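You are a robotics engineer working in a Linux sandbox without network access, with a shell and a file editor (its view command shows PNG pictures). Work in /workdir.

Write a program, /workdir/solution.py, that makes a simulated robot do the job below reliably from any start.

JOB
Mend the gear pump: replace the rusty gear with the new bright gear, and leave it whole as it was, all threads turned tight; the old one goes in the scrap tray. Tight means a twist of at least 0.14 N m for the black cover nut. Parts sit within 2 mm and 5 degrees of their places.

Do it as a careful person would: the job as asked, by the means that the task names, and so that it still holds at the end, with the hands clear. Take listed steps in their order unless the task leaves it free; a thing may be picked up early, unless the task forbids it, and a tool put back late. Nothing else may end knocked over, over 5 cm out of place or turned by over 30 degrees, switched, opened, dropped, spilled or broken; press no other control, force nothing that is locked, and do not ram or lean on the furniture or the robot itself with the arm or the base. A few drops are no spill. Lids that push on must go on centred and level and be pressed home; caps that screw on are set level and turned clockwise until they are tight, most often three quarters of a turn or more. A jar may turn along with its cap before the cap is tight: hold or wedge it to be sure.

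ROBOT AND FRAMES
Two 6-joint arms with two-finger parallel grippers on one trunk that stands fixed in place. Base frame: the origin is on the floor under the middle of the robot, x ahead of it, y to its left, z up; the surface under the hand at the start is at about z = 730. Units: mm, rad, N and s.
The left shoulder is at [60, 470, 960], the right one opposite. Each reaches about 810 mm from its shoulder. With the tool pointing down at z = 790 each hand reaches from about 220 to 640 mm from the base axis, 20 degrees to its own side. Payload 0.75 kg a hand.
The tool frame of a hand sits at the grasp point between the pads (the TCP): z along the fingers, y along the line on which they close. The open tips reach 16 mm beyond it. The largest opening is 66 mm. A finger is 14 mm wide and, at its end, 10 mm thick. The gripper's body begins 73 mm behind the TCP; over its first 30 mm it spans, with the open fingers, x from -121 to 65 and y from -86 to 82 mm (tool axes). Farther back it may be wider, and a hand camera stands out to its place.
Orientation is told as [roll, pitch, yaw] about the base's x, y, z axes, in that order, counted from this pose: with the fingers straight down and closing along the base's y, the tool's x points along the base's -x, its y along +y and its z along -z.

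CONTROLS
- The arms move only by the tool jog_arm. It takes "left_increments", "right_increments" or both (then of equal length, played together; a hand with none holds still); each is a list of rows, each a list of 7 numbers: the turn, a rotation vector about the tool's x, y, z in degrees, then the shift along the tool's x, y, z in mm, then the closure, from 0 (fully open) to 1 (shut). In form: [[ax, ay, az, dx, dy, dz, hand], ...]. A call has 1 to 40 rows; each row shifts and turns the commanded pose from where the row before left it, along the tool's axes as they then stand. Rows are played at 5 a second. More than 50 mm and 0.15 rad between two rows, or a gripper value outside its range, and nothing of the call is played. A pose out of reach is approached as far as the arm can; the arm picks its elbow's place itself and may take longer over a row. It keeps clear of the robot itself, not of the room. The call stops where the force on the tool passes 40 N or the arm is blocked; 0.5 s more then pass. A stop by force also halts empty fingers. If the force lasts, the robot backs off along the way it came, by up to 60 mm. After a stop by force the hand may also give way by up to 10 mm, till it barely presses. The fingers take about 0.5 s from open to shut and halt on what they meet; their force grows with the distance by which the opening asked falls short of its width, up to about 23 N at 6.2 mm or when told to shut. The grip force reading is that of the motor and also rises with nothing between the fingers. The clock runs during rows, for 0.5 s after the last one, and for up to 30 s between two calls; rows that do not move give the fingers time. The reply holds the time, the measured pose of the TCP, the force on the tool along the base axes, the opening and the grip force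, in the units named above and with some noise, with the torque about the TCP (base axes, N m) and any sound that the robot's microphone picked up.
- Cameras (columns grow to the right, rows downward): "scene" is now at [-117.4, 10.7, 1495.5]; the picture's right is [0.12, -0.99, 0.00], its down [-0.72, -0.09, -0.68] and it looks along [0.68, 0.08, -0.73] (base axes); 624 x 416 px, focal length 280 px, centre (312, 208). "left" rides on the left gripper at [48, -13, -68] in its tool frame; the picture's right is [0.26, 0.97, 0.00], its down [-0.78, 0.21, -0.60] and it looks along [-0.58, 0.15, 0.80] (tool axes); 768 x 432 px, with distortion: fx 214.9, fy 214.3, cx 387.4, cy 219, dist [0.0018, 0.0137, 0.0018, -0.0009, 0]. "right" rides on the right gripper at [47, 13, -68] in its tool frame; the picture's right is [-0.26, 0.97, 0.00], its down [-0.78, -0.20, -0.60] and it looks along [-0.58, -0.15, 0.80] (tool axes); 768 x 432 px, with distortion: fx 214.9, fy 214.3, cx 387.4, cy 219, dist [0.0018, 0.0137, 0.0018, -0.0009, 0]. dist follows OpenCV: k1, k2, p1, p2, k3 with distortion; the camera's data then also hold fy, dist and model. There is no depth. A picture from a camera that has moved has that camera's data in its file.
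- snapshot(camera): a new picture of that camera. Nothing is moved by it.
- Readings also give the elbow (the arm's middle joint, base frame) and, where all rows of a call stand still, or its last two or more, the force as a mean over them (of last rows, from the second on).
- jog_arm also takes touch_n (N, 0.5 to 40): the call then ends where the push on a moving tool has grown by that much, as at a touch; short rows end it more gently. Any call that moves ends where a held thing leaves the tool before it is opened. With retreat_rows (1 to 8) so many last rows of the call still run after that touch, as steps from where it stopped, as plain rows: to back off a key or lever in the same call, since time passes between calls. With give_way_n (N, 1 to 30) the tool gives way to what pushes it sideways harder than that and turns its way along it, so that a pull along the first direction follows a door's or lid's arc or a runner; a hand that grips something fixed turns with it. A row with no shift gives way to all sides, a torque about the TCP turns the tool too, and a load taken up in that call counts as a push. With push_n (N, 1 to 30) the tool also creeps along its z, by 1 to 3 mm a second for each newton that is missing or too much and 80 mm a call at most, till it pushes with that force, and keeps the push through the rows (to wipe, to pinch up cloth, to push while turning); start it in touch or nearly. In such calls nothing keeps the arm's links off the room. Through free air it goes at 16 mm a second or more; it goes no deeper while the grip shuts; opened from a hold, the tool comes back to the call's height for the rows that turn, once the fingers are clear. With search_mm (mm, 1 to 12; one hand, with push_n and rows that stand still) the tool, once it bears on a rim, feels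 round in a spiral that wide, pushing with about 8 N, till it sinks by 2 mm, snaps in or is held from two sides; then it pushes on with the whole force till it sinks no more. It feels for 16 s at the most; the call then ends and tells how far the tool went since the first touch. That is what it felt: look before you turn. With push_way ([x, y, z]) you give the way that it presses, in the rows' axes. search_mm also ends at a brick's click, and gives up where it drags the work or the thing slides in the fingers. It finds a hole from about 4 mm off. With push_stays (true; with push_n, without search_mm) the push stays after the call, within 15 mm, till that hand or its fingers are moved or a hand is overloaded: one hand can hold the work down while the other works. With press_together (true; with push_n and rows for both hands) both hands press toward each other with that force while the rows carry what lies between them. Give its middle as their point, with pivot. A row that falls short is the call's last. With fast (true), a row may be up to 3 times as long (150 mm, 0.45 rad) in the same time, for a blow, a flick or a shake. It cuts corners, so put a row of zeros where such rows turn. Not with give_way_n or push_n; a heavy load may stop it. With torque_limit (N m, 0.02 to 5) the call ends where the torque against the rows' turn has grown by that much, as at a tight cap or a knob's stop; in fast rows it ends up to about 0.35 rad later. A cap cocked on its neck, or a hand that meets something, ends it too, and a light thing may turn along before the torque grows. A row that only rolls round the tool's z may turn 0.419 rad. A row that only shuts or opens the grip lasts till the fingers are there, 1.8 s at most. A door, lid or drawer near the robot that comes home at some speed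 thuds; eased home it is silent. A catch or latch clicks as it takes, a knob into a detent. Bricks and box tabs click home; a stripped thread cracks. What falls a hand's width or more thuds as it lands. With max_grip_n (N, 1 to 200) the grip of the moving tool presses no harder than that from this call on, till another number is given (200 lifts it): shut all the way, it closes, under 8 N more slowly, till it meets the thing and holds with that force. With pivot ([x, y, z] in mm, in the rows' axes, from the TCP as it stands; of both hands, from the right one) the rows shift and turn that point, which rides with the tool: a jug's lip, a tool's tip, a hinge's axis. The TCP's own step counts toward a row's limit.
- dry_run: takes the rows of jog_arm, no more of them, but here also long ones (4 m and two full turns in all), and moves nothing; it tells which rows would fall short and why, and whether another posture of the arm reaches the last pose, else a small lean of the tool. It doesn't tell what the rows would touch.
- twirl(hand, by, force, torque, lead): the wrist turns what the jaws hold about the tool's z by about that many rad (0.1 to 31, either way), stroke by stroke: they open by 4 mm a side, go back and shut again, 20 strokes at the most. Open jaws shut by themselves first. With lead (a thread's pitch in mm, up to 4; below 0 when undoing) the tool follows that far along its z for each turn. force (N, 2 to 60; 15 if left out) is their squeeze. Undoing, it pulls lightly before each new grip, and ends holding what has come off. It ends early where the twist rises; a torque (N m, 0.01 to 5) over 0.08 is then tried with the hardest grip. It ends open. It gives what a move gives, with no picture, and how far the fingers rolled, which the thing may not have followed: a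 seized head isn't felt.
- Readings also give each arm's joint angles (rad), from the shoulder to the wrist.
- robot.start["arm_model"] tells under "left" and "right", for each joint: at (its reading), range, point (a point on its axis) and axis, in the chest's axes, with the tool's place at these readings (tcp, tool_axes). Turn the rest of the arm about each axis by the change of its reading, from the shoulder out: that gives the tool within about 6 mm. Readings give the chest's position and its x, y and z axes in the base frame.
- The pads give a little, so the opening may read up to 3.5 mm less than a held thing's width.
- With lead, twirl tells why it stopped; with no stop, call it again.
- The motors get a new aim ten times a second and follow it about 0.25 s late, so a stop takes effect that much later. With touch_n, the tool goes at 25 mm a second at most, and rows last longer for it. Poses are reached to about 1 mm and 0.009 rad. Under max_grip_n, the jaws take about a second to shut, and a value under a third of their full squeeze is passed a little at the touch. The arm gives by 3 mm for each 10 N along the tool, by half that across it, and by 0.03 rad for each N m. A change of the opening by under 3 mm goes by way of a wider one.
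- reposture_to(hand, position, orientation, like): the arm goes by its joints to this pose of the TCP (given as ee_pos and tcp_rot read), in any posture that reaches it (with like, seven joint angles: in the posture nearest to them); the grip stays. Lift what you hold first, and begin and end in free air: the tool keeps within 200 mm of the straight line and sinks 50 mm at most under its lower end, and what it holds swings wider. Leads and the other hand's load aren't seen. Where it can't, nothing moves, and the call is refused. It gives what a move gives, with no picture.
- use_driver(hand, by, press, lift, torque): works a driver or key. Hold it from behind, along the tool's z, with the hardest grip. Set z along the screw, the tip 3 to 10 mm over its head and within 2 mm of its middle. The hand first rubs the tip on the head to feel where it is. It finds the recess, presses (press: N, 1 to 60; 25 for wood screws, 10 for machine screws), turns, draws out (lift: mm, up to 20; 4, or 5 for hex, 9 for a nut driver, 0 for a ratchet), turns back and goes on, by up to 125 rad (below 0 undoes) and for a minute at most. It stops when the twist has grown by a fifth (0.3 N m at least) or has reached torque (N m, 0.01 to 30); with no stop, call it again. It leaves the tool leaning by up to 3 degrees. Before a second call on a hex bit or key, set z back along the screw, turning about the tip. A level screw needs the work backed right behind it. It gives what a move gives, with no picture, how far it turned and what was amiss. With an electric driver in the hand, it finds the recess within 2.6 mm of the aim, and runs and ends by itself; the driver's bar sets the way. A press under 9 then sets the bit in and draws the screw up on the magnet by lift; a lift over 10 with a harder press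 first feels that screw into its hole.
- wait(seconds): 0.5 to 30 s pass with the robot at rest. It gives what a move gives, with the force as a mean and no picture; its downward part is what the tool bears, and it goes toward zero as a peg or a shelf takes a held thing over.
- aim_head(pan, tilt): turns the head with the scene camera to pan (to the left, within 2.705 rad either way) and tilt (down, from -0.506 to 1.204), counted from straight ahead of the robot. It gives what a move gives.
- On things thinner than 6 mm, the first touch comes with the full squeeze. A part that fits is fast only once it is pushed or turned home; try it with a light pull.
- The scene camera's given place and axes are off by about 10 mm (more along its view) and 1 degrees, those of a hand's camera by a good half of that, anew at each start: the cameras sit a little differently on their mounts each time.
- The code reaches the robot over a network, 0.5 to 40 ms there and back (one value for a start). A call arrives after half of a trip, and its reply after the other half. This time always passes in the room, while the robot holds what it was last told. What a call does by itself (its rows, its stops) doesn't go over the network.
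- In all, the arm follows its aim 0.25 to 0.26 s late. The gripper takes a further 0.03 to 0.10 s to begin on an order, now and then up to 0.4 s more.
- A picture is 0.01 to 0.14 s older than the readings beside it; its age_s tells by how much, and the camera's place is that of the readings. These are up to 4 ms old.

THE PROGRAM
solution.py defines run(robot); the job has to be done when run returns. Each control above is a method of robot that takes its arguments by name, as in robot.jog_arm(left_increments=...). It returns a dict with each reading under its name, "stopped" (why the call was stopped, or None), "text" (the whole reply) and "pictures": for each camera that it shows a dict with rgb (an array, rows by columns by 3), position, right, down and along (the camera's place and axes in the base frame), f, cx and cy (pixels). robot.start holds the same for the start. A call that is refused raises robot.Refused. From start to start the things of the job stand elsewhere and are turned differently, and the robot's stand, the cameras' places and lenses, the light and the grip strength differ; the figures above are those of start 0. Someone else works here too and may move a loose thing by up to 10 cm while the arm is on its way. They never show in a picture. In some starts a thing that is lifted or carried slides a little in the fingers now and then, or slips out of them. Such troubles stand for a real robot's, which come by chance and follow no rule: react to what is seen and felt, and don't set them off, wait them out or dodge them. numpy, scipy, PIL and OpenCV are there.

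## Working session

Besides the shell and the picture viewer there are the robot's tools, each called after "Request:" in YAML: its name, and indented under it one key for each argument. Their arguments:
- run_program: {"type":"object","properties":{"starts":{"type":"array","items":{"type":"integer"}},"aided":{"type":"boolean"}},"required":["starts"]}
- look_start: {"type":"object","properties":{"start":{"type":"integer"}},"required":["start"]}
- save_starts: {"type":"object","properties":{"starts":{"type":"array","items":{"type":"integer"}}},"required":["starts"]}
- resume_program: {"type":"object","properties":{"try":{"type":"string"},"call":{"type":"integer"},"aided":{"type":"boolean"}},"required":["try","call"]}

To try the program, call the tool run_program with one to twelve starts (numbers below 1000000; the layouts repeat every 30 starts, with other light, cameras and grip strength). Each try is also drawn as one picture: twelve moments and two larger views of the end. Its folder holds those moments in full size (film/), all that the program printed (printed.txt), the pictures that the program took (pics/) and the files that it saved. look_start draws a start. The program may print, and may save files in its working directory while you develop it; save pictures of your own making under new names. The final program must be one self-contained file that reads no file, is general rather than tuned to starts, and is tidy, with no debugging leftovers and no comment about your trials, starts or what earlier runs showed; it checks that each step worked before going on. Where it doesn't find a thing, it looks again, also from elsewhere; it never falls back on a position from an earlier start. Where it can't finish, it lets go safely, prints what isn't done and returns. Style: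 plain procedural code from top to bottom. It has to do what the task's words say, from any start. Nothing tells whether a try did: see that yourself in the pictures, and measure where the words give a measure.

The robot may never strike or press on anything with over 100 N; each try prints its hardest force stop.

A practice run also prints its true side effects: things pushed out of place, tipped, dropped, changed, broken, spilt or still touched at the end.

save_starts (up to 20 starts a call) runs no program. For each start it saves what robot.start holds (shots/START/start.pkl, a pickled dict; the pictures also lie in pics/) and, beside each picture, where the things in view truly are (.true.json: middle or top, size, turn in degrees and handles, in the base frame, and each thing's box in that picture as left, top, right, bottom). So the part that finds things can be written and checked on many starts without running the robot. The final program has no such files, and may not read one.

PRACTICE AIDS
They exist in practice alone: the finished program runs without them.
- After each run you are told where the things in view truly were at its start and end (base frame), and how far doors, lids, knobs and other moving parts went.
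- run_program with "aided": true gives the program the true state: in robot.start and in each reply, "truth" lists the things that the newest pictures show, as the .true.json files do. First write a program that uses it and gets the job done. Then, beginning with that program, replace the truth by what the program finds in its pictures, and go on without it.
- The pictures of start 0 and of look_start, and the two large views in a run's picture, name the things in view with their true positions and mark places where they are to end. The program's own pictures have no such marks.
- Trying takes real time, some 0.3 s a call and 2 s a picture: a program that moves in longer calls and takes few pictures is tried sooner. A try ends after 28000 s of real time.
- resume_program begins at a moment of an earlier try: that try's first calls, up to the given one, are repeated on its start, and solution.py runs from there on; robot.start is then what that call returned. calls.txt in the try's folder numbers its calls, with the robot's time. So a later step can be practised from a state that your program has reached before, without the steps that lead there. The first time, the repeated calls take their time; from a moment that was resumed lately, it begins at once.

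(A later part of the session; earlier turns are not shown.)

```bash
mkdir -p /workdir/dev; cd /workdir; cat > dev/lib0.py <<'EOF'
import numpy as np, cv2, pickle, time
from scipy.spatial.transform import Rotation as Rot
R0 = np.diag([-1.0, 1.0, -1.0])
S = {}
def rot_of(rpy): return Rot.from_euler('xyz', rpy).as_matrix() @ R0
def init(robot):
    S['robot'] = robot; S['last'] = robot.start; S['log'] = []
    for h in ('left', 'right'):
        S[h] = dict(p=np.array(robot.start[h+'_ee_pos'], float), R=rot_of(robot.start[h+'_tcp_rot']), g=0.0)
def pose(h, r=None):
    r = r or S['last']
    return np.array(r[h+'_ee_pos'], float), rot_of(r[h+'_tcp_rot'])
def keep(r, tag=''):
    if 'left_ee_pos' in r: S['last'] = r
    S['log'].append((tag, r))
    return r
def dump():
    pickle.dump(S['log'], open('log.pkl', 'wb'))
def rows_to(h, p, R, g, step=40., astep=0.13, base=None):
    p0, Ra = base if base is not None else (S[h]['p'], S[h]['R'])
    rv = Rot.from_matrix(Ra.T @ R).as_rotvec()
    n = max(1, int(np.ceil(max(np.linalg.norm(p-p0)/step, np.linalg.norm(rv)/astep))))
    rows = []; Rk = Ra
    for i in range(n):
        d = Rk.T @ (p-p0)/n
        rows.append([*np.degrees(rv/n), *d, g])
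        Rk = Rk @ Rot.from_rotvec(rv/n).as_matrix()
    return [[float(x) for x in r] for r in rows]
def move(h, p=None, R=None, g=None, step=40., astep=0.13, hold=0, tag='', **kw):
    p = S[h]['p'] if p is None else np.array(p, float)
    R = S[h]['R'] if R is None else R
    g = S[h]['g'] if g is None else g
    rows = rows_to(h, p, R, g, step, astep) + [[0,0,0,0,0,0,g]]*hold
    for i in range(0, len(rows), 40):
        r = keep(S['robot'].jog_arm(**{h+'_increments': rows[i:i+40]}, **kw), tag)
        if r['stopped']: break
    S[h].update(p=p, R=R, g=g)
    q, Q = pose(h)
    print(tag, 'move', h, p.round(1), 'err', (q-p).round(1), np.degrees(Rot.from_matrix(Q@R.T).as_rotvec()).round(2), 'F', r[h+'_ft_force'], 'T', r[h+'_wrist_torque'], 'w', r[h+'_grip_width'], r[h+'_grasp_force'], r['stopped'], 't', r['time'])
    return r
def snap(c, tag=''):
    return keep(S['robot'].snapshot(camera=c), tag)
EOF
cat > dev/e1.py <<'EOF'
def run(robot):
    init(robot)
    print(robot.start.keys()); print(robot.start.get('arm_model'))
    print([x for x in dir(robot) if not x.startswith('_')])
    keep(robot.start,'start')
    r = move('left', [425, 70, 930], R0, 0.0) if False else None
    move('right', [330, -230, 1000], R0, 0.0)
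    r = move('left', [425, 85, 920], R0, 0.0)
    print(r.keys()); print(r['text']); print(r['pictures'].keys())
    r = snap('left'); print(r.keys()); print(r['text'])
    move('left', [425, 85, 870]); snap('left')
    move('left', [470, 70, 940], rot_of([0,-0.6,0])); snap('left')
    move('left', [540, 0, 900], rot_of([0,-0.7,0])); snap('left')
    move('left', [540, 100, 900], rot_of([0,-0.7,0])); snap('left')
    move('left', [440, 200, 950], R0); snap('left')
    move('left', [440, 230, 910], R0); snap('left')
    keep(robot.aim_head(pan=0.12, tilt=0.9)); snap('scene')
    move('right', [484, -128, 830], R0); snap('right')
    dump()
EOF
cat dev/lib0.py dev/e1.py > solution.py
```

```text
(no output)
```

Request:
run_program:
  starts: [0]
  aided: true

```text
start 0: the program ran to its end; ended at 15 s after 19 calls; force stops 0; side effects: none; picture: runs/004_start0/film.png
truly, at the start (base frame, mm): bright gear middle [484.0, -128.0, 764.0], turned -99.0 degrees; blue gear housing middle [425.0, 70.0, 792.0], turned -90.0 degrees; gold pump cover middle [425.0, 70.0, 814.0], turned -90.0 degrees; black cover nut middle [425.0, 116.0, 827.0], turned -90.0 degrees; black cover nut middle [407.0, 27.0, 827.0], turned -90.0 degrees; black cover nut middle [442.0, 27.0, 827.0], turned -90.0 degrees; scrap tray top [334.0, -110.0, 734.0], turned 162.0 degrees; yellow nut driver middle [495.0, 230.0, 804.0], turned -90.0 degrees; scrap tray middle [334.0, -110.0, 744.0], turned 162.0 degrees; forged piston middle [315.0, -341.0, 791.0], turned -90.0 degrees; gear carton middle [484.0, -128.0, 740.0], turned -99.0 degrees; black guide plate middle [293.0, 478.0, 764.0], turned -90.0 degrees
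truly, at the end (base frame, mm): bright gear middle [484.0, -128.0, 764.0], turned -99.0 degrees; blue gear housing middle [425.0, 70.0, 792.0], turned -90.0 degrees; gold pump cover middle [425.0, 70.0, 814.0], turned -90.0 degrees; black cover nut middle [425.0, 116.0, 827.0], turned -90.0 degrees; black cover nut middle [407.0, 27.0, 827.0], turned -90.0 degrees; black cover nut middle [442.0, 27.0, 827.0], turned -90.0 degrees; scrap tray top [334.0, -110.0, 734.0], turned 162.0 degrees; gear carton middle [484.0, -128.0, 740.0], turned -99.0 degrees; yellow nut driver middle [495.0, 230.0, 804.0], turned -90.0 degrees; scrap tray middle [334.0, -110.0, 744.0], turned 162.0 degrees; forged piston middle [315.0, -341.0, 791.0], turned -90.0 degrees; gear pump leaflet middle [688.0, 103.0, 863.0], turned -81.0 degrees; black guide plate middle [293.0, 478.0, 764.0], turned -90.0 degrees; red pin button middle [315.0, -447.0, 747.0], turned 90.0 degrees; rocker stud middle [285.0, 538.0, 761.0], turned 90.0 degrees; rocker stud middle [285.0, 574.0, 761.0], turned 90.0 degrees
truly, parts that move: light switch rocker turns from -7 (shut) to 7 (open) degrees: 7 at the start, 7 to 7 on the way, 7 at the end
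 err [ 2.6  3.8 -4.2] [-0.52  0.74  0.  ] F [3.9, 5.7, 1.5] T [-0.12, 0.09, -0.02] w 66.0 0.1 None t 1.8
 move left [425.  85. 920.] err [ 0.2  3.7 -1.1] [ 0.34 -0.06  0.11] F [-5.4, 6.4, -1.0] T [0.11, 0.06, -0.03] w 65.7 0.0 None t 4.0
dict_keys(['stopped', 'text', 'time', 'left_ee_pos', 'left_tcp_rot', 'left_ft_force', 'left_wrist_torque', 'left_grip_width', 'left_grasp_force', 'left_joint angles', 'left_elbow', 'right_ee_pos', 'right_tcp_rot', 'right_ft_force', 'right_wrist_torque', 'right_grip_width', 'right_grasp_force', 'right_joint angles', 'right_elbow', "left joints allow a turn about the tool's z of", 'chest position', 'chest axes', 'head pan, tilt', 'truth', 'pictures'])
time: 4.0
left_ee_pos: [425.2, 88.7, 918.9]
left_tcp_rot: [0.006, -0.001, 0.002]
left_ft_force: [-5.4, 6.4, -1.0]
left_wrist_torque: [0.11, 0.06, -0.03]
left_grip_width: 65.7
left_grasp_force: 0.0
left_joint angles: [0.806, 0.661, 0.0, 1.047, -0.003, 1.436, 0.808]
left_elbow: [219.8, 302.5, 1163.3]
right_ee_pos: [332.3, -226.7, 995.7]
right_tcp_rot: [-0.004, 0.016, 0.001]
right_ft_force: [4.5, 4.2, 1.1]
right_wrist_torque: [-0.09, 0.02, -0.03]
right_grip_width: 66.0
right_grasp_force: 0.0
right_joint angles: [0.726, 0.051, 0.0, 1.726, 0.007, 1.382, 0.724]
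right_elbow: [116.1, -421.1, 1257.1]
left joints allow a turn about the tool's z of: [3.84, -2.094]
chest position: [0.3, -0.1, 959.9]
chest axes: [[1.0, 0.0, 0.0], [0.0, 1.0, 0.0], [0.0, 0.0, 1.0]]
head pan, tilt: [0.12, 0.817]
dict_keys([])
dict_keys(['stopped', 'text', 'taken', 'truth', 'pictures'])
taken
 move left [425.  85. 870.] err [2.7 1.4 6.2] [-0.4  -0.63  0.06] F [1.7, -1.4, 1.5] T [0.12, 0.04, -0.02] w 65.7 0.0 None t 5.0
 move left [470.  70. 940.] err [  0.9   2.7 -20.1] [1.58 1.48 0.3 ] F [6.5, -7.4, -1.1] T [0.07, 0.09, 0.05] w 65.7 0.0 None t 6.6
 move left [540.   0. 900.] err [-3.7  2.7  0.3] [ 0.    0.46 -0.11] F [-8.0, 10.4, -0.5] T [-0.07, 0.0, -0.05] w 65.7 0.1 None t 7.8
 move left [540. 100. 900.] err [ -1.   -0.6 -20. ] [1.43 1.65 0.24] F [7.1, -7.0, -1.4] T [0.06, 0.09, 0.07] w 65.7 0.1 None t 9.0
 move left [440. 200. 950.] err [  0.3  -2.8 -13.1] [ 0.75  0.74 -0.12] F [7.8, -4.7, -0.2] T [-0.05, -0.12, 0.01] w 65.7 0.1 None t 10.8
 move left [440. 230. 910.] err [ -1.8  -2.4 -11. ] [ 0.75  1.37 -0.18] F [8.0, -6.0, -0.2] T [0.07, 0.08, 0.0] w 65.7 0.0 None t 11.8
 move right [ 484. -128.  830.] err [-2.4  2.6  3.9] [0.4  0.   0.06] F [-6.7, -6.1, -0.2] T [0.03, -0.1, -0.06] w 66.0 0.0 None t 15.0
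```

```bash
cd /workdir; ls -R runs/004_start0; head -c 3500 runs/004_start0/printed.txt; cat runs/004_start0/calls.txt | head -30
```

```text
runs/004_start0:
calls.txt
film
film.png
log.pkl
pics
printed.txt
solution.py

runs/004_start0/film:
00_0s.png
01_0s.png
02_5s.png
03_5s.png
04_5s.png
05_11s.png
06_11s.png
07_13s.png
08_13s.png
09_13s.png
10_15s.png
11_15s.png

runs/004_start0/pics:
000_left.json
000_left.png
000_right.json
000_right.png
000_scene.json
000_scene.png
003_left.json
003_left.png
005_left.json
005_left.png
008_left.json
008_left.png
010_left.json
010_left.png
012_left.json
012_left.png
015_left.json
015_left.png
017_left.json
017_left.png
019_scene.json
019_scene.png
021_right.json
021_right.png
dict_keys(['stopped', 'text', 'time', 'left_ee_pos', 'left_tcp_rot', 'left_ft_force', 'left_wrist_torque', 'left_grip_width', 'left_grasp_force', 'left_joint angles', 'left_elbow', 'right_ee_pos', 'right_tcp_rot', 'right_ft_force', 'right_wrist_torque', 'right_grip_width', 'right_grasp_force', 'right_joint angles', 'right_elbow', 'chest position', 'chest axes', 'head pan, tilt', 'truth', 'pictures', 'arm_model'])
{'left': {'at': [0.68452, 0.04084, 0.0, 1.38701, -0.00122, 1.72421, 0.68365], 'range': [[-3.05433, 3.05433], [-1.81514, 1.22173], [0.0, 0.0], [0.03491, 3.10669], [-3.05433, 3.05433], [-1.8326, 2.19911], [-3.05433, 3.05433]], 'point': [[60.0, 470.0, -48.0], [60.0, 470.0, 0.0], [60.0, 470.0, 0.0], [115.6, 424.6, 297.3], [268.9, 299.5, 325.8], [345.6, 236.9, 340.1], [344.8, 237.7, 235.3]], 'axis': [[0.0, 0.0, -1.0], [0.6324, 0.7747, 0.0], [0.0, 0.0, 0.0], [0.6324, 0.7747, 0.0], [-0.7668, 0.6259, -0.1425], [0.6322, 0.7748, 0.0011], [0.0074, -0.0075, 0.9999]], 'slides': [False, False, False, False, False, False, False], 'tcp': [344.2, 238.4, 140.3], 'tool_axes':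 [[-1.0, 0.0, 0.0066], [0.0, 1.0, 0.0075], [-0.0066, 0.0075, -1.0]]}, 'right': {'at': [1.0664, 0.36949, 0.0, 1.06727, 0.00017, 1.71775, 1.065], 'range': [[-3.05433, 3.05433], [-1.81514, 1.22173], [0.0, 0.0], [0.03491, 3.10669], [-3.05433, 3.05433], [-1.8326, 2.19911], [-3.05433, 3.05433]], 'point': [[60.0, -470.0, -48.1], [60.0, -470.0, 0.0], [60.0, -470.0, 0.0], [139.2, -326.5, 258.2], [235.0, -153.0, 285.0], [282.9, -66.2, 298.3], [282.2, -67.4, 193.6]], 'axis': [[0.0, 0.0, 1.0], [-0.8754, 0.4833, 0.0], [0.0, 0.0, 0.0], [-0.8754, 0.4833, 0.0], [0.479, 0.8676, 0.1336], [-0.8755, 0.4833, 0.0002], [-0.0064, -0.0112, -0.9999]], 'slides': [False, False, False, False, False, False, False], 'tcp': [281.7, -68.5, 98.6], 'tool_axes': [[-1.0, -0.0006, 0.0056], [-0.0007, 0.9999, -0.0112], [-0.0056, -0.0112, -0.9999]]}}
['Refused', 'start']
 move right [ 330. -230. 1000.] err [ 2.6  3.8 -4.2] [-0.52  0.74  0.  ] F [3.9, 5.7, 1.5] T [-0.12, 0.09, -0.02] w 66.0 0.1 None t 1.8
 move left [425.  85. 920.] err [ 0.2  3.7 -1.1] [ 0.34 -0.06  0.11] F [-5.4, 6.4, -1.0] T [0.11, 0.06, -0.03] w 65.7 0.0 None t 4.0
dict_keys(['stopped', 'text', 'time', 'left_ee_pos', 'left_tcp_rot', 'left_ft_force', 'left_wrist_torque', 'left_grip_width', 'left_grasp_force', 'left_joint angles', 'left_elbow', 'right_ee_pos', 'right_tcp_rot', 'right_ft_force', 'right_wrist_torque', 'right_grip_width', 'right_grasp_force', 'right_joint angles', 'right_elbow', "left joints allow a turn about the tool's z of", 'chest position', 'chest axes', 'head pan, tilt', 'truth', 'pictures'])
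time: 4.0
left_ee_pos: [425.2, 88.7, 918.9]
left_tcp_rot: [0.006, -0.001, 0.002]
left_ft_force: [-5.4, 6.4, -1.0]
left_wrist_torque: [0.11, 0.06, -0.03]
left_grip_width: 65.7
left_grasp_force: 0.0
left_joint angles: [0.806, 0.661, 0.0, 1.047, -0.003, 1.436, 0.808]
left_elbow: [219.8, 302.5, 1163.3]
right_ee_pos: [332.3, -226.7, 995.7]
right_tcp_rot: [-0.004, 0.016, 0.001]
right_ft_force: [4.5, 4.2, 1.1]
right_wrist_torque: [-0.09, 0.02, -0.03]
right_grip_width: 66.0
right_grasp_force: 0.0
right_joint angles: [0.726, 0.051, 0.0, 1.726, 0.007, 1.382, 0.724]
right_elbow: [116.1, -421.1, 1257.1]
left joints allow a turn about the tool's z of: [3.84, -2.094]
chest position: [0.3, -0.1, 959.9]
chest axes: [[1.0, 0.0, 0.0], [0.0, 1.0, 0.0], [0.0, 0.0, 1.0]]
head pan, tilt: [0.12, 0.817]
dict_keys([])
dict_keys(['stopped', 'text', 'taken', 'truth',1 1.8 s jog_arm
2 4.0 s jog_arm
3 4.0 s snapshot
4 5.0 s jog_arm
5 5.0 s snapshot
6 6.6 s jog_arm
7 6.6 s snapshot
8 7.8 s jog_arm
9 7.8 s snapshot
10 9.0 s jog_arm
11 9.0 s snapshot
12 10.8 s jog_arm
13 10.8 s snapshot
14 11.8 s jog_arm
15 11.9 s snapshot
16 13.0 s aim_head
17 13.0 s snapshot
18 15.0 s jog_arm
19 15.0 s snapshot
```

View /workdir/runs/004_start0/film.png

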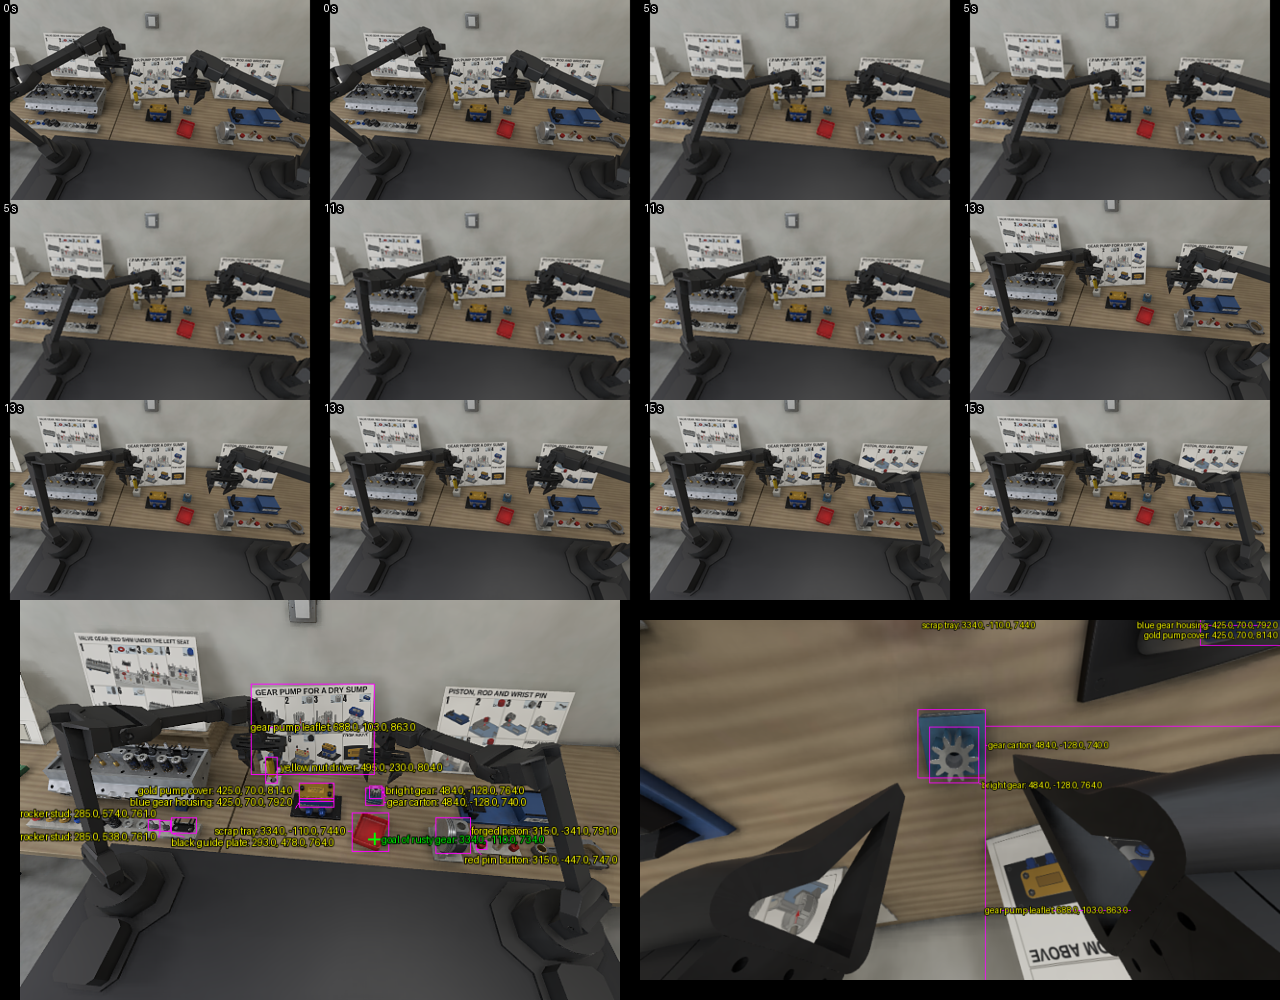

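```bash
cd /workdir; cat > dev/mont.py <<'EOF'
import sys
from PIL import Image, ImageDraw
def mont(files, out, cols=2, rot=False, crop=None, scale=1):
    ims=[]
    for f in files:
        im=Image.open(f).convert('RGB')
        if crop: im=im.crop(crop)
        if rot: im=im.rotate(180)
        if scale!=1: im=im.resize((int(im.width*scale),int(im.height*scale)),Image.BICUBIC)
        ImageDraw.Draw(im).text((3,3),f.split('/')[-1],fill=(255,255,0))
        ims.append(im)
    w=max(i.width for i in ims);h=max(i.height for i in ims)
    W=Image.new('RGB',(w*cols,h*((len(ims)+cols-1)//cols)))
    for k,i in enumerate(ims): W.paste(i,(w*(k%cols),h*(k//cols)))
    W.save(out)
if __name__=='__main__':
    import argparse
    a=argparse.ArgumentParser(); a.add_argument('f',nargs='+'); a.add_argument('-o',default='/tmp/m.png'); a.add_argument('-c',type=int,default=2); a.add_argument('-r',action='store_true'); a.add_argument('--crop'); a.add_argument('-s',type=float,default=1)
    a=a.parse_args()
    mont(a.f,a.o,a.c,a.r,tuple(map(int,a.crop.split(','))) if a.crop else None,a.s)
EOF
P=runs/004_start0/pics; python3 dev/mont.py $P/003_left.png $P/005_left.png $P/010_left.png $P/012_left.png $P/015_left.png $P/017_left.png -r
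```

```text
(no output)
```

View /tmp/m.png

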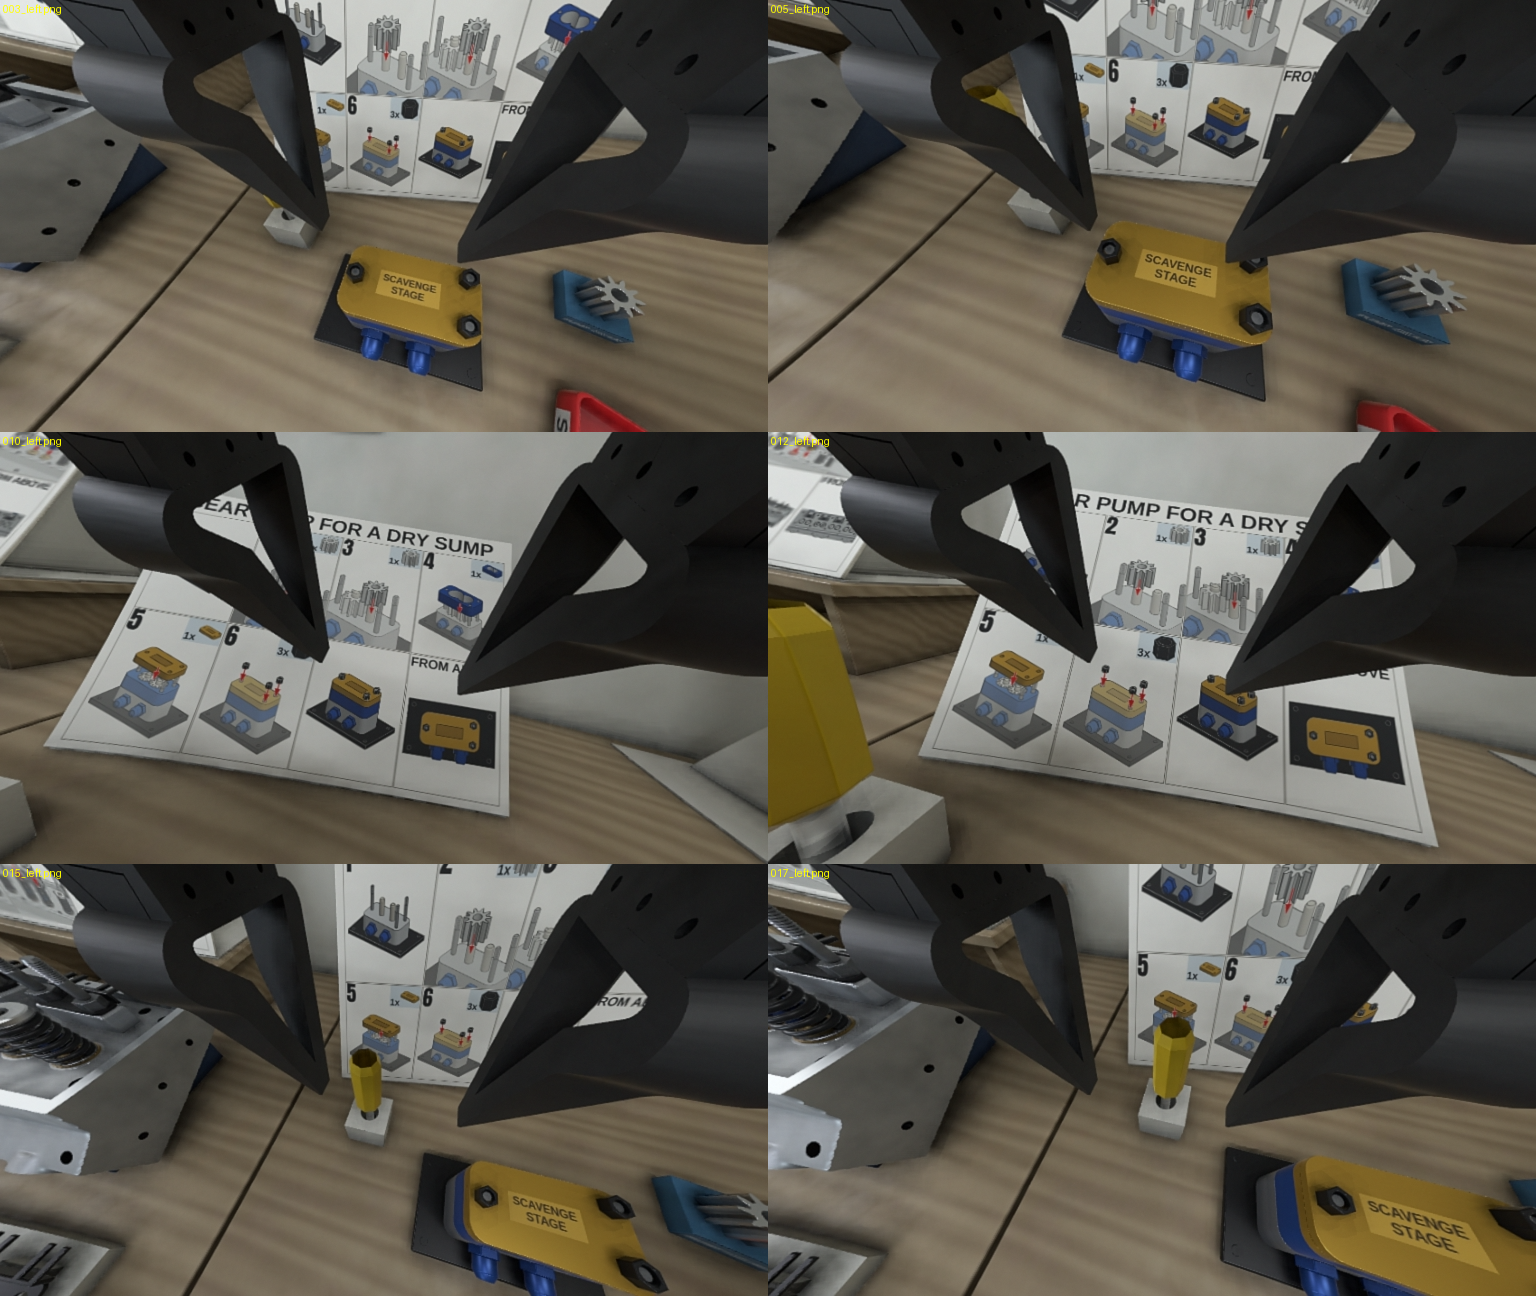

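```bash
cd /workdir; P=runs/004_start0/pics; python3 dev/mont.py $P/005_left.png -r -c 1 --crop 50,20,500,260 -s 3.5 -o /tmp/a.png;  python3 dev/mont.py $P/010_left.png $P/012_left.png $P/015_left.png $P/017_left.png -r -c 2 --crop 200,140,520,432 -s 3 -o /tmp/b.png
```

```text
(no output)
```

View /tmp/a.png

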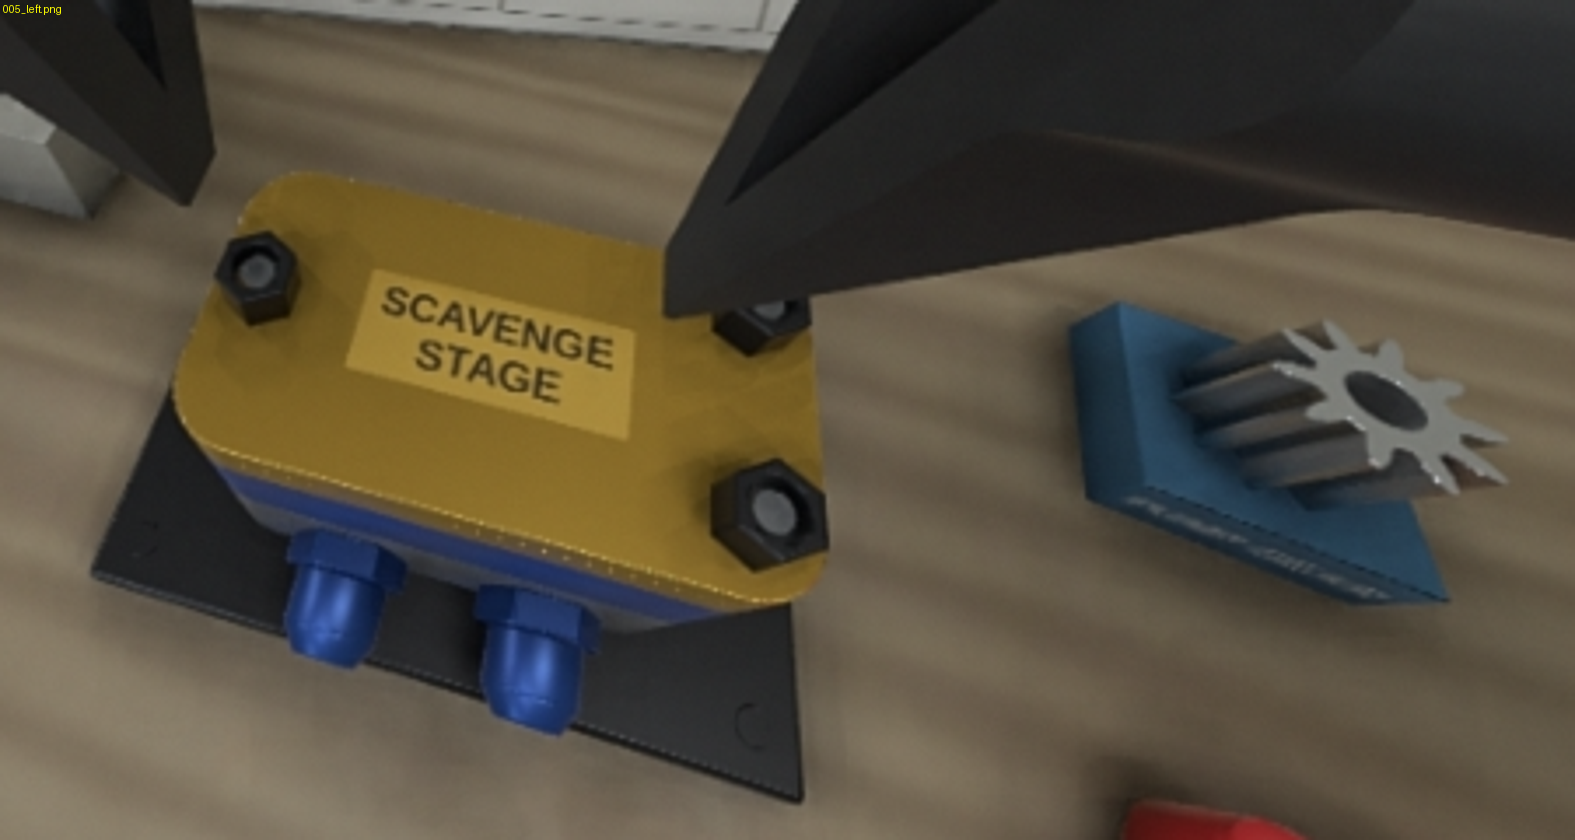

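View /tmp/b.png

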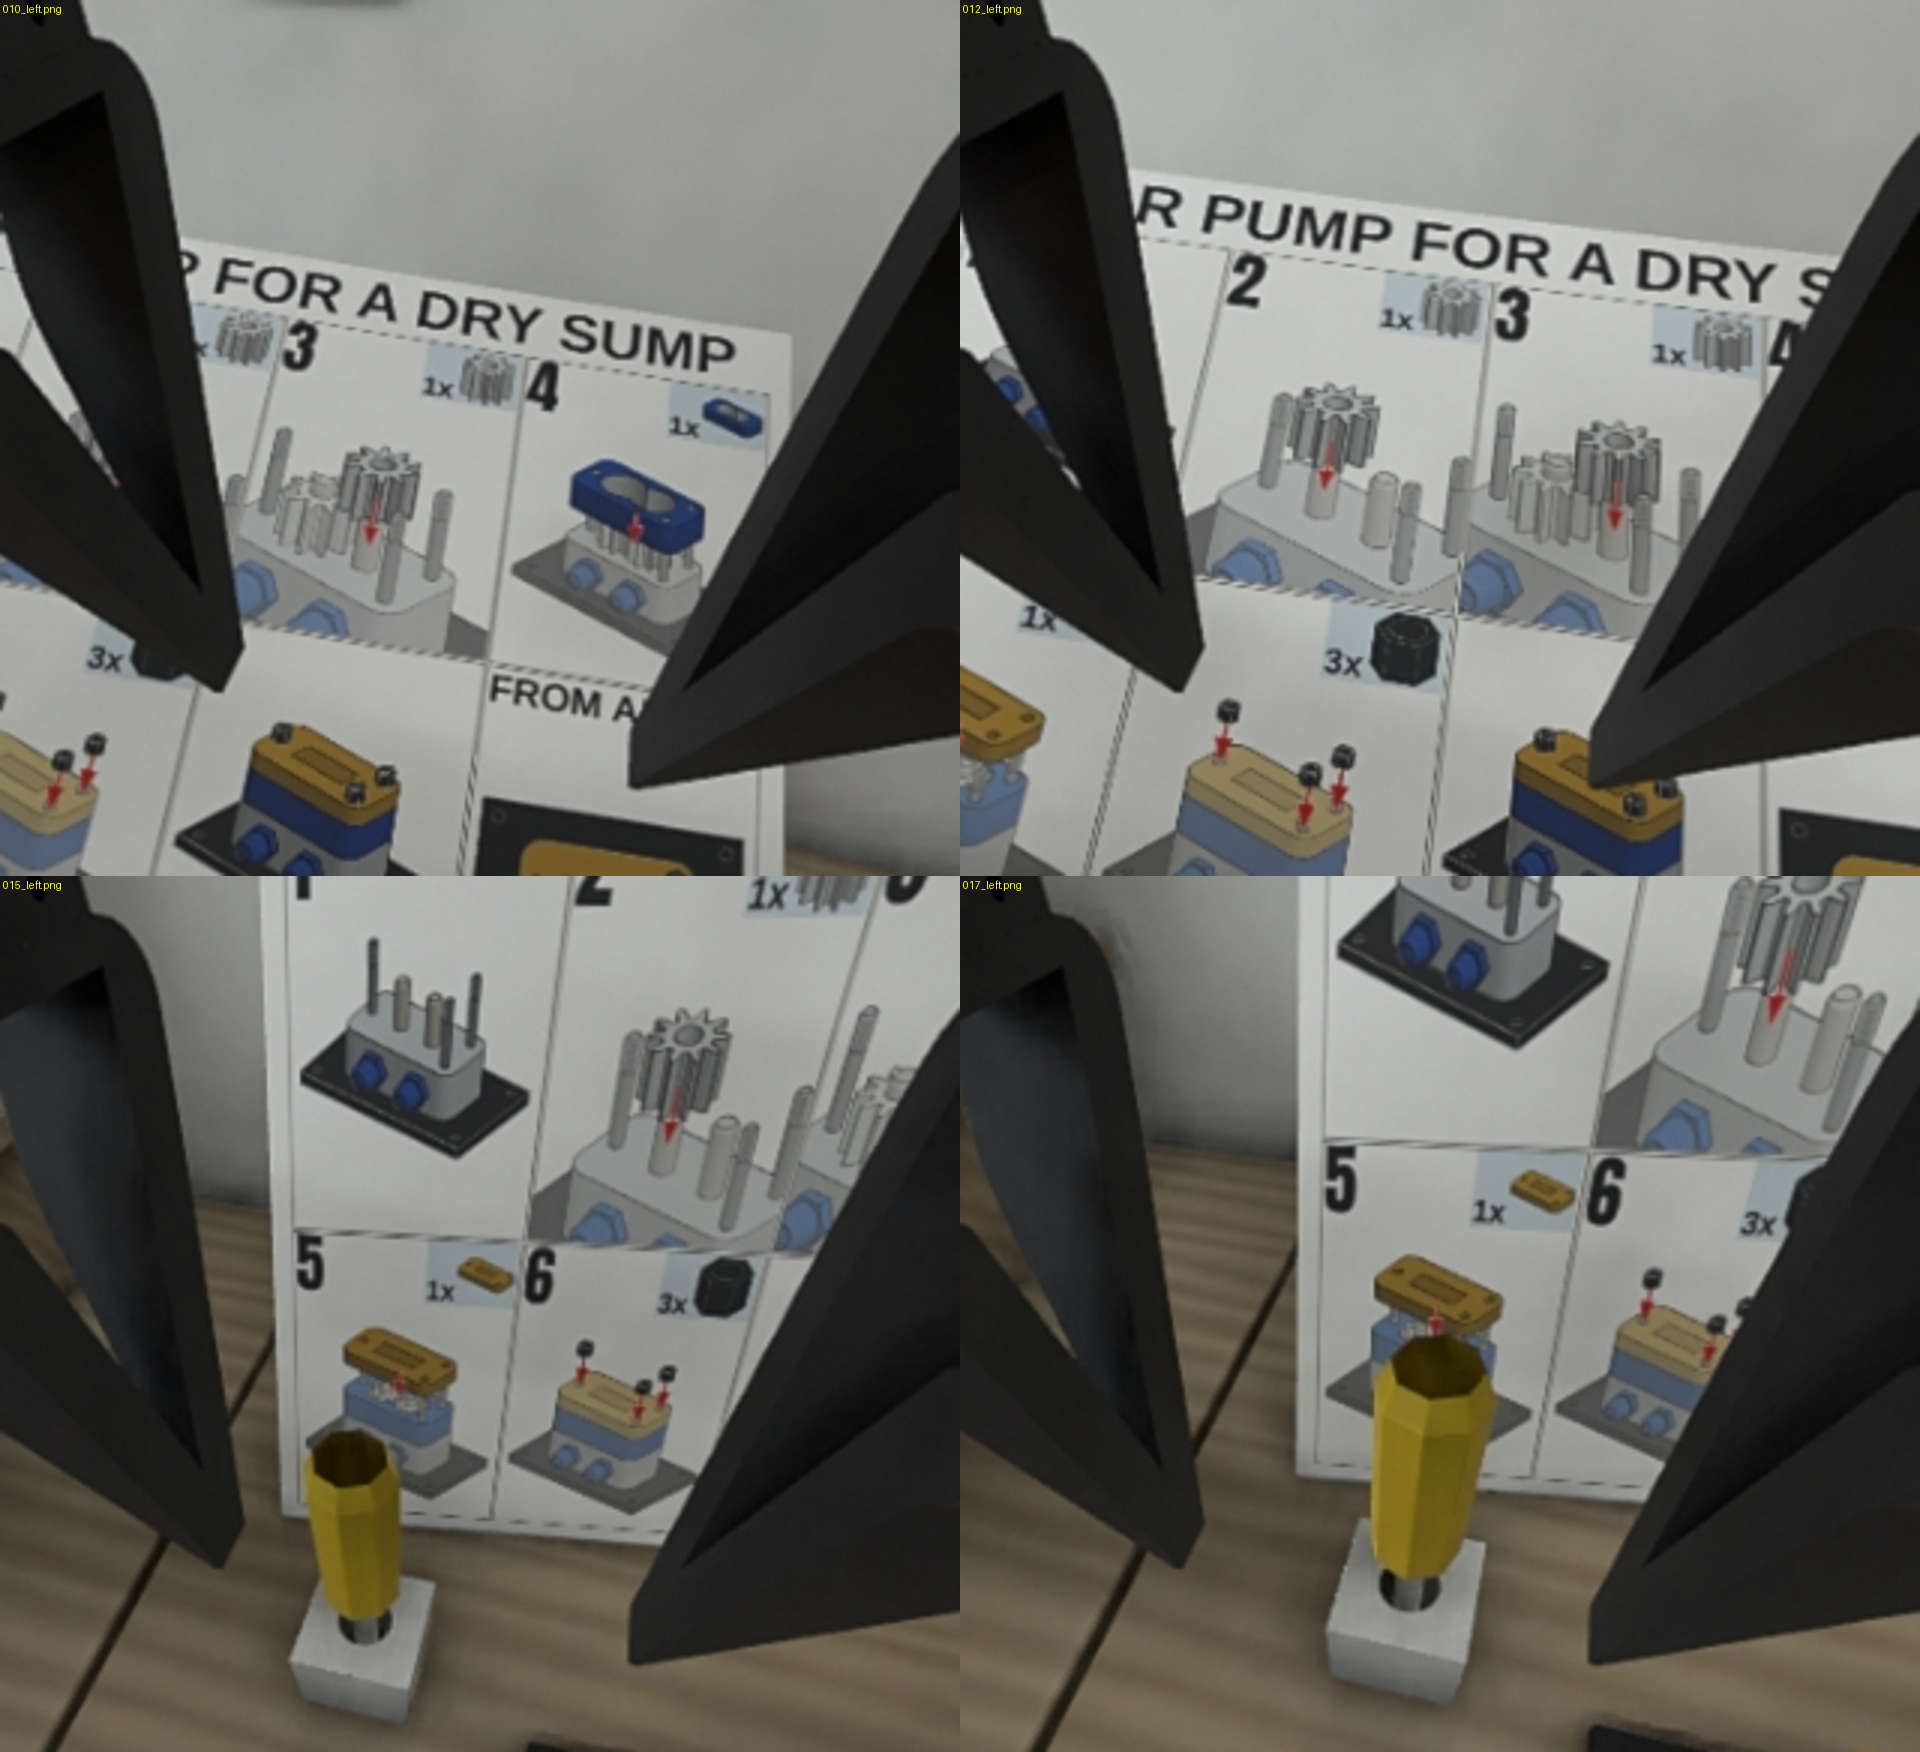

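```bash
cd /workdir; cat > dev/e2.py <<'EOF'
def run(robot):
    init(robot)
    keep(robot.start,'start')
    move('right', [330, -230, 1000], R0, 0.0)
    P=np.array([425, 85, 900.])
    def mv(p,R=None,tag='',**k):
        r=move('left', p, R, tag=tag, **k); r['cmd']=(S['left']['p'].copy(), S['left']['R'].copy())
    mv(P, R0)
    for i in range(4):
        r=keep(robot.wait(seconds=0.5),'wait'); r['cmd']=(S['left']['p'].copy(), S['left']['R'].copy()); print(r['left_ee_pos'], r['left_joint angles'], r['left_ft_force'])
    for ax in range(3):
        for d in [2]*15+[-2]*25+[2]*10:
            P[ax]+=d*(1 if ax<2 else 1.5); mv(P,tag='ax%d'%ax)
        for i in range(3):
            r=keep(robot.wait(seconds=1.0),'wait'); r['cmd']=(S['left']['p'].copy(), S['left']['R'].copy()); print(r['left_ee_pos'], r['left_joint angles'], r['left_ft_force'])
    a=np.zeros(3)
    for ax in range(3):
        for d in [1]*5+[-1]*10+[1]*5:
            a[ax]+=np.radians(d)*0.7; mv(P,rot_of(a),tag='r%d'%ax)
    dump()
EOF
cat dev/lib0.py dev/e2.py > solution.py
```

```text
(no output)
```

Request:
run_program:
  starts: [0]

```text
start 0: the program ran to its end; ended at 180 s after 225 calls; force stops 0; side effects: none; picture: runs/005_start0/film.png
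truly, at the start (base frame, mm): bright gear middle [484.0, -128.0, 764.0], turned -99.0 degrees; blue gear housing middle [425.0, 70.0, 792.0], turned -90.0 degrees; gold pump cover middle [425.0, 70.0, 814.0], turned -90.0 degrees; black cover nut middle [425.0, 116.0, 827.0], turned -90.0 degrees; black cover nut middle [407.0, 27.0, 827.0], turned -90.0 degrees; black cover nut middle [442.0, 27.0, 827.0], turned -90.0 degrees; scrap tray top [334.0, -110.0, 734.0], turned 162.0 degrees; yellow nut driver middle [495.0, 230.0, 804.0], turned -90.0 degrees; scrap tray middle [334.0, -110.0, 744.0], turned 162.0 degrees; forged piston middle [315.0, -341.0, 791.0], turned -90.0 degrees; gear carton middle [484.0, -128.0, 740.0], turned -99.0 degrees; black guide plate middle [293.0, 478.0, 764.0], turned -90.0 degrees
truly, at the end (base frame, mm): bright gear middle [484.0, -128.0, 764.0], turned -99.0 degrees; blue gear housing middle [425.0, 70.0, 792.0], turned -90.0 degrees; gold pump cover middle [425.0, 70.0, 814.0], turned -90.0 degrees; black cover nut middle [425.0, 116.0, 827.0], turned -90.0 degrees; black cover nut middle [407.0, 27.0, 827.0], turned -90.0 degrees; black cover nut middle [442.0, 27.0, 827.0], turned -90.0 degrees; scrap tray top [334.0, -110.0, 734.0], turned 162.0 degrees; yellow nut driver middle [495.0, 230.0, 804.0], turned -90.0 degrees; forged piston middle [315.0, -341.0, 791.0], turned -90.0 degrees; gear pump leaflet middle [688.0, 103.0, 863.0], turned -81.0 degrees; scrap tray middle [334.0, -110.0, 744.0], turned 162.0 degrees; gear carton middle [484.0, -128.0, 740.0], turned -99.0 degrees; red pin button middle [315.0, -447.0, 747.0], turned 90.0 degrees; steel wrist pin middle [315.0, -495.0, 769.0], turned 90.0 degrees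; black guide plate middle [293.0, 478.0, 764.0], turned -90.0 degrees
0.18 -0.37] F [-6.2, 7.3, -2.2] T [-0.13, -0.07, -0.03] w 65.7 0.1 None t 166.1
r2 move left [425.  85. 900.] err [-2.5 -0.1 -2.9] [ 0.45  0.13 -0.1 ] F [-4.3, 4.7, -1.3] T [-0.01, 0.04, -0.01] w 65.7 0.1 None t 166.9
r2 move left [425.  85. 900.] err [-1.5 -0.2  0.2] [ 0.45  0.13 -0.62] F [-7.3, 7.6, -1.2] T [-0.08, -0.17, -0.03] w 65.7 0.0 None t 167.6
r2 move left [425.  85. 900.] err [-1.4  0.1  1.5] [ 0.34  0.02 -0.58] F [-6.6, 7.9, -1.1] T [-0.05, -0.12, -0.03] w 65.7 0.1 None t 168.5
r2 move left [425.  85. 900.] err [-0.4 -0.7  1.7] [ 0.35 -0.1   0.12] F [-1.0, -0.1, 0.5] T [0.07, 0.07, 0.03] w 65.7 0.0 None t 169.3
r2 move left [425.  85. 900.] err [-0.6 -1.   1.6] [0.23 0.07 0.02] F [1.7, -2.7, 1.3] T [0.15, 0.1, 0.03] w 65.7 0.1 None t 170.1
r2 move left [425.  85. 900.] err [ 0.2 -1.1  0.3] [0.17 0.18 0.03] F [3.3, -3.3, 1.6] T [0.12, 0.05, 0.01] w 65.7 0.1 None t 170.8
r2 move left [425.  85. 900.] err [ 0.  -1.1  0.1] [0.11 0.23 0.04] F [0.9, -0.5, 1.5] T [0.07, 0.01, 0.01] w 65.7 0.1 None t 171.6
r2 move left [425.  85. 900.] err [-1.5  0.6 -2. ] [0.06 0.   0.29] F [2.8, -2.7, 1.6] T [0.06, 0.02, 0.0] w 65.7 0.1 None t 172.3
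r2 move left [425.  85. 900.] err [-2.5  0.7 -1.9] [0.41 0.34 0.07] F [-2.7, 2.0, 0.3] T [0.01, 0.1, 0.02] w 65.7 0.1 None t 173.2
r2 move left [425.  85. 900.] err [-1.1  0.5 -1.8] [0.52 0.1  0.31] F [1.5, -1.7, 0.0] T [0.08, 0.15, 0.0] w 65.7 0.0 None t 173.9
r2 move left [425.  85. 900.] err [-1.3  0.5 -1.8] [0.35 0.22 0.15] F [-3.5, 4.3, -1.0] T [-0.07, -0.13, 0.0] w 65.7 0.1 None t 174.7
r2 move left [425.  85. 900.] err [-0.9  0.6 -1.9] [0.58 0.09 0.28] F [-0.9, 1.8, -0.6] T [-0.01, 0.0, 0.03] w 65.7 0.1 None t 175.4
r2 move left [425.  85. 900.] err [-1.   0.8 -1.9] [0.47 0.14 0.18] F [-4.7, 5.3, -0.5] T [-0.1, -0.14, -0.03] w 65.7 0.1 None t 176.3
r2 move left [425.  85. 900.] err [-1.   1.  -1.7] [ 0.59  0.26 -0.07] F [-0.2, 2.4, 0.2] T [0.06, 0.1, 0.0] w 65.7 0.3 None t 177.0
r2 move left [425.  85. 900.] err [-1.5  0.1 -1.7] [ 0.41  0.21 -0.54] F [-1.1, 0.6, -0.5] T [0.06, 0.1, -0.02] w 65.7 0.1 None t 177.9
r2 move left [425.  85. 900.] err [-1.   0.6 -1.7] [ 0.52  0.1  -0.15] F [-1.9, 2.1, 0.0] T [0.01, 0.09, -0.04] w 65.7 0.1 None t 178.6
r2 move left [425.  85. 900.] err [-1.2  0.6 -1.7] [ 0.52  0.16 -0.39] F [-4.2, 5.1, -0.3] T [-0.1, -0.13, 0.01] w 65.7 0.1 None t 179.4
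r2 move left [425.  85. 900.] err [-0.9  0.7 -1.7] [ 0.69 -0.   -0.11] F [-1.4, 2.6, 0.5] T [-0.01, 0.07, 0.02] w 65.7 0.1 None t 180.1
```

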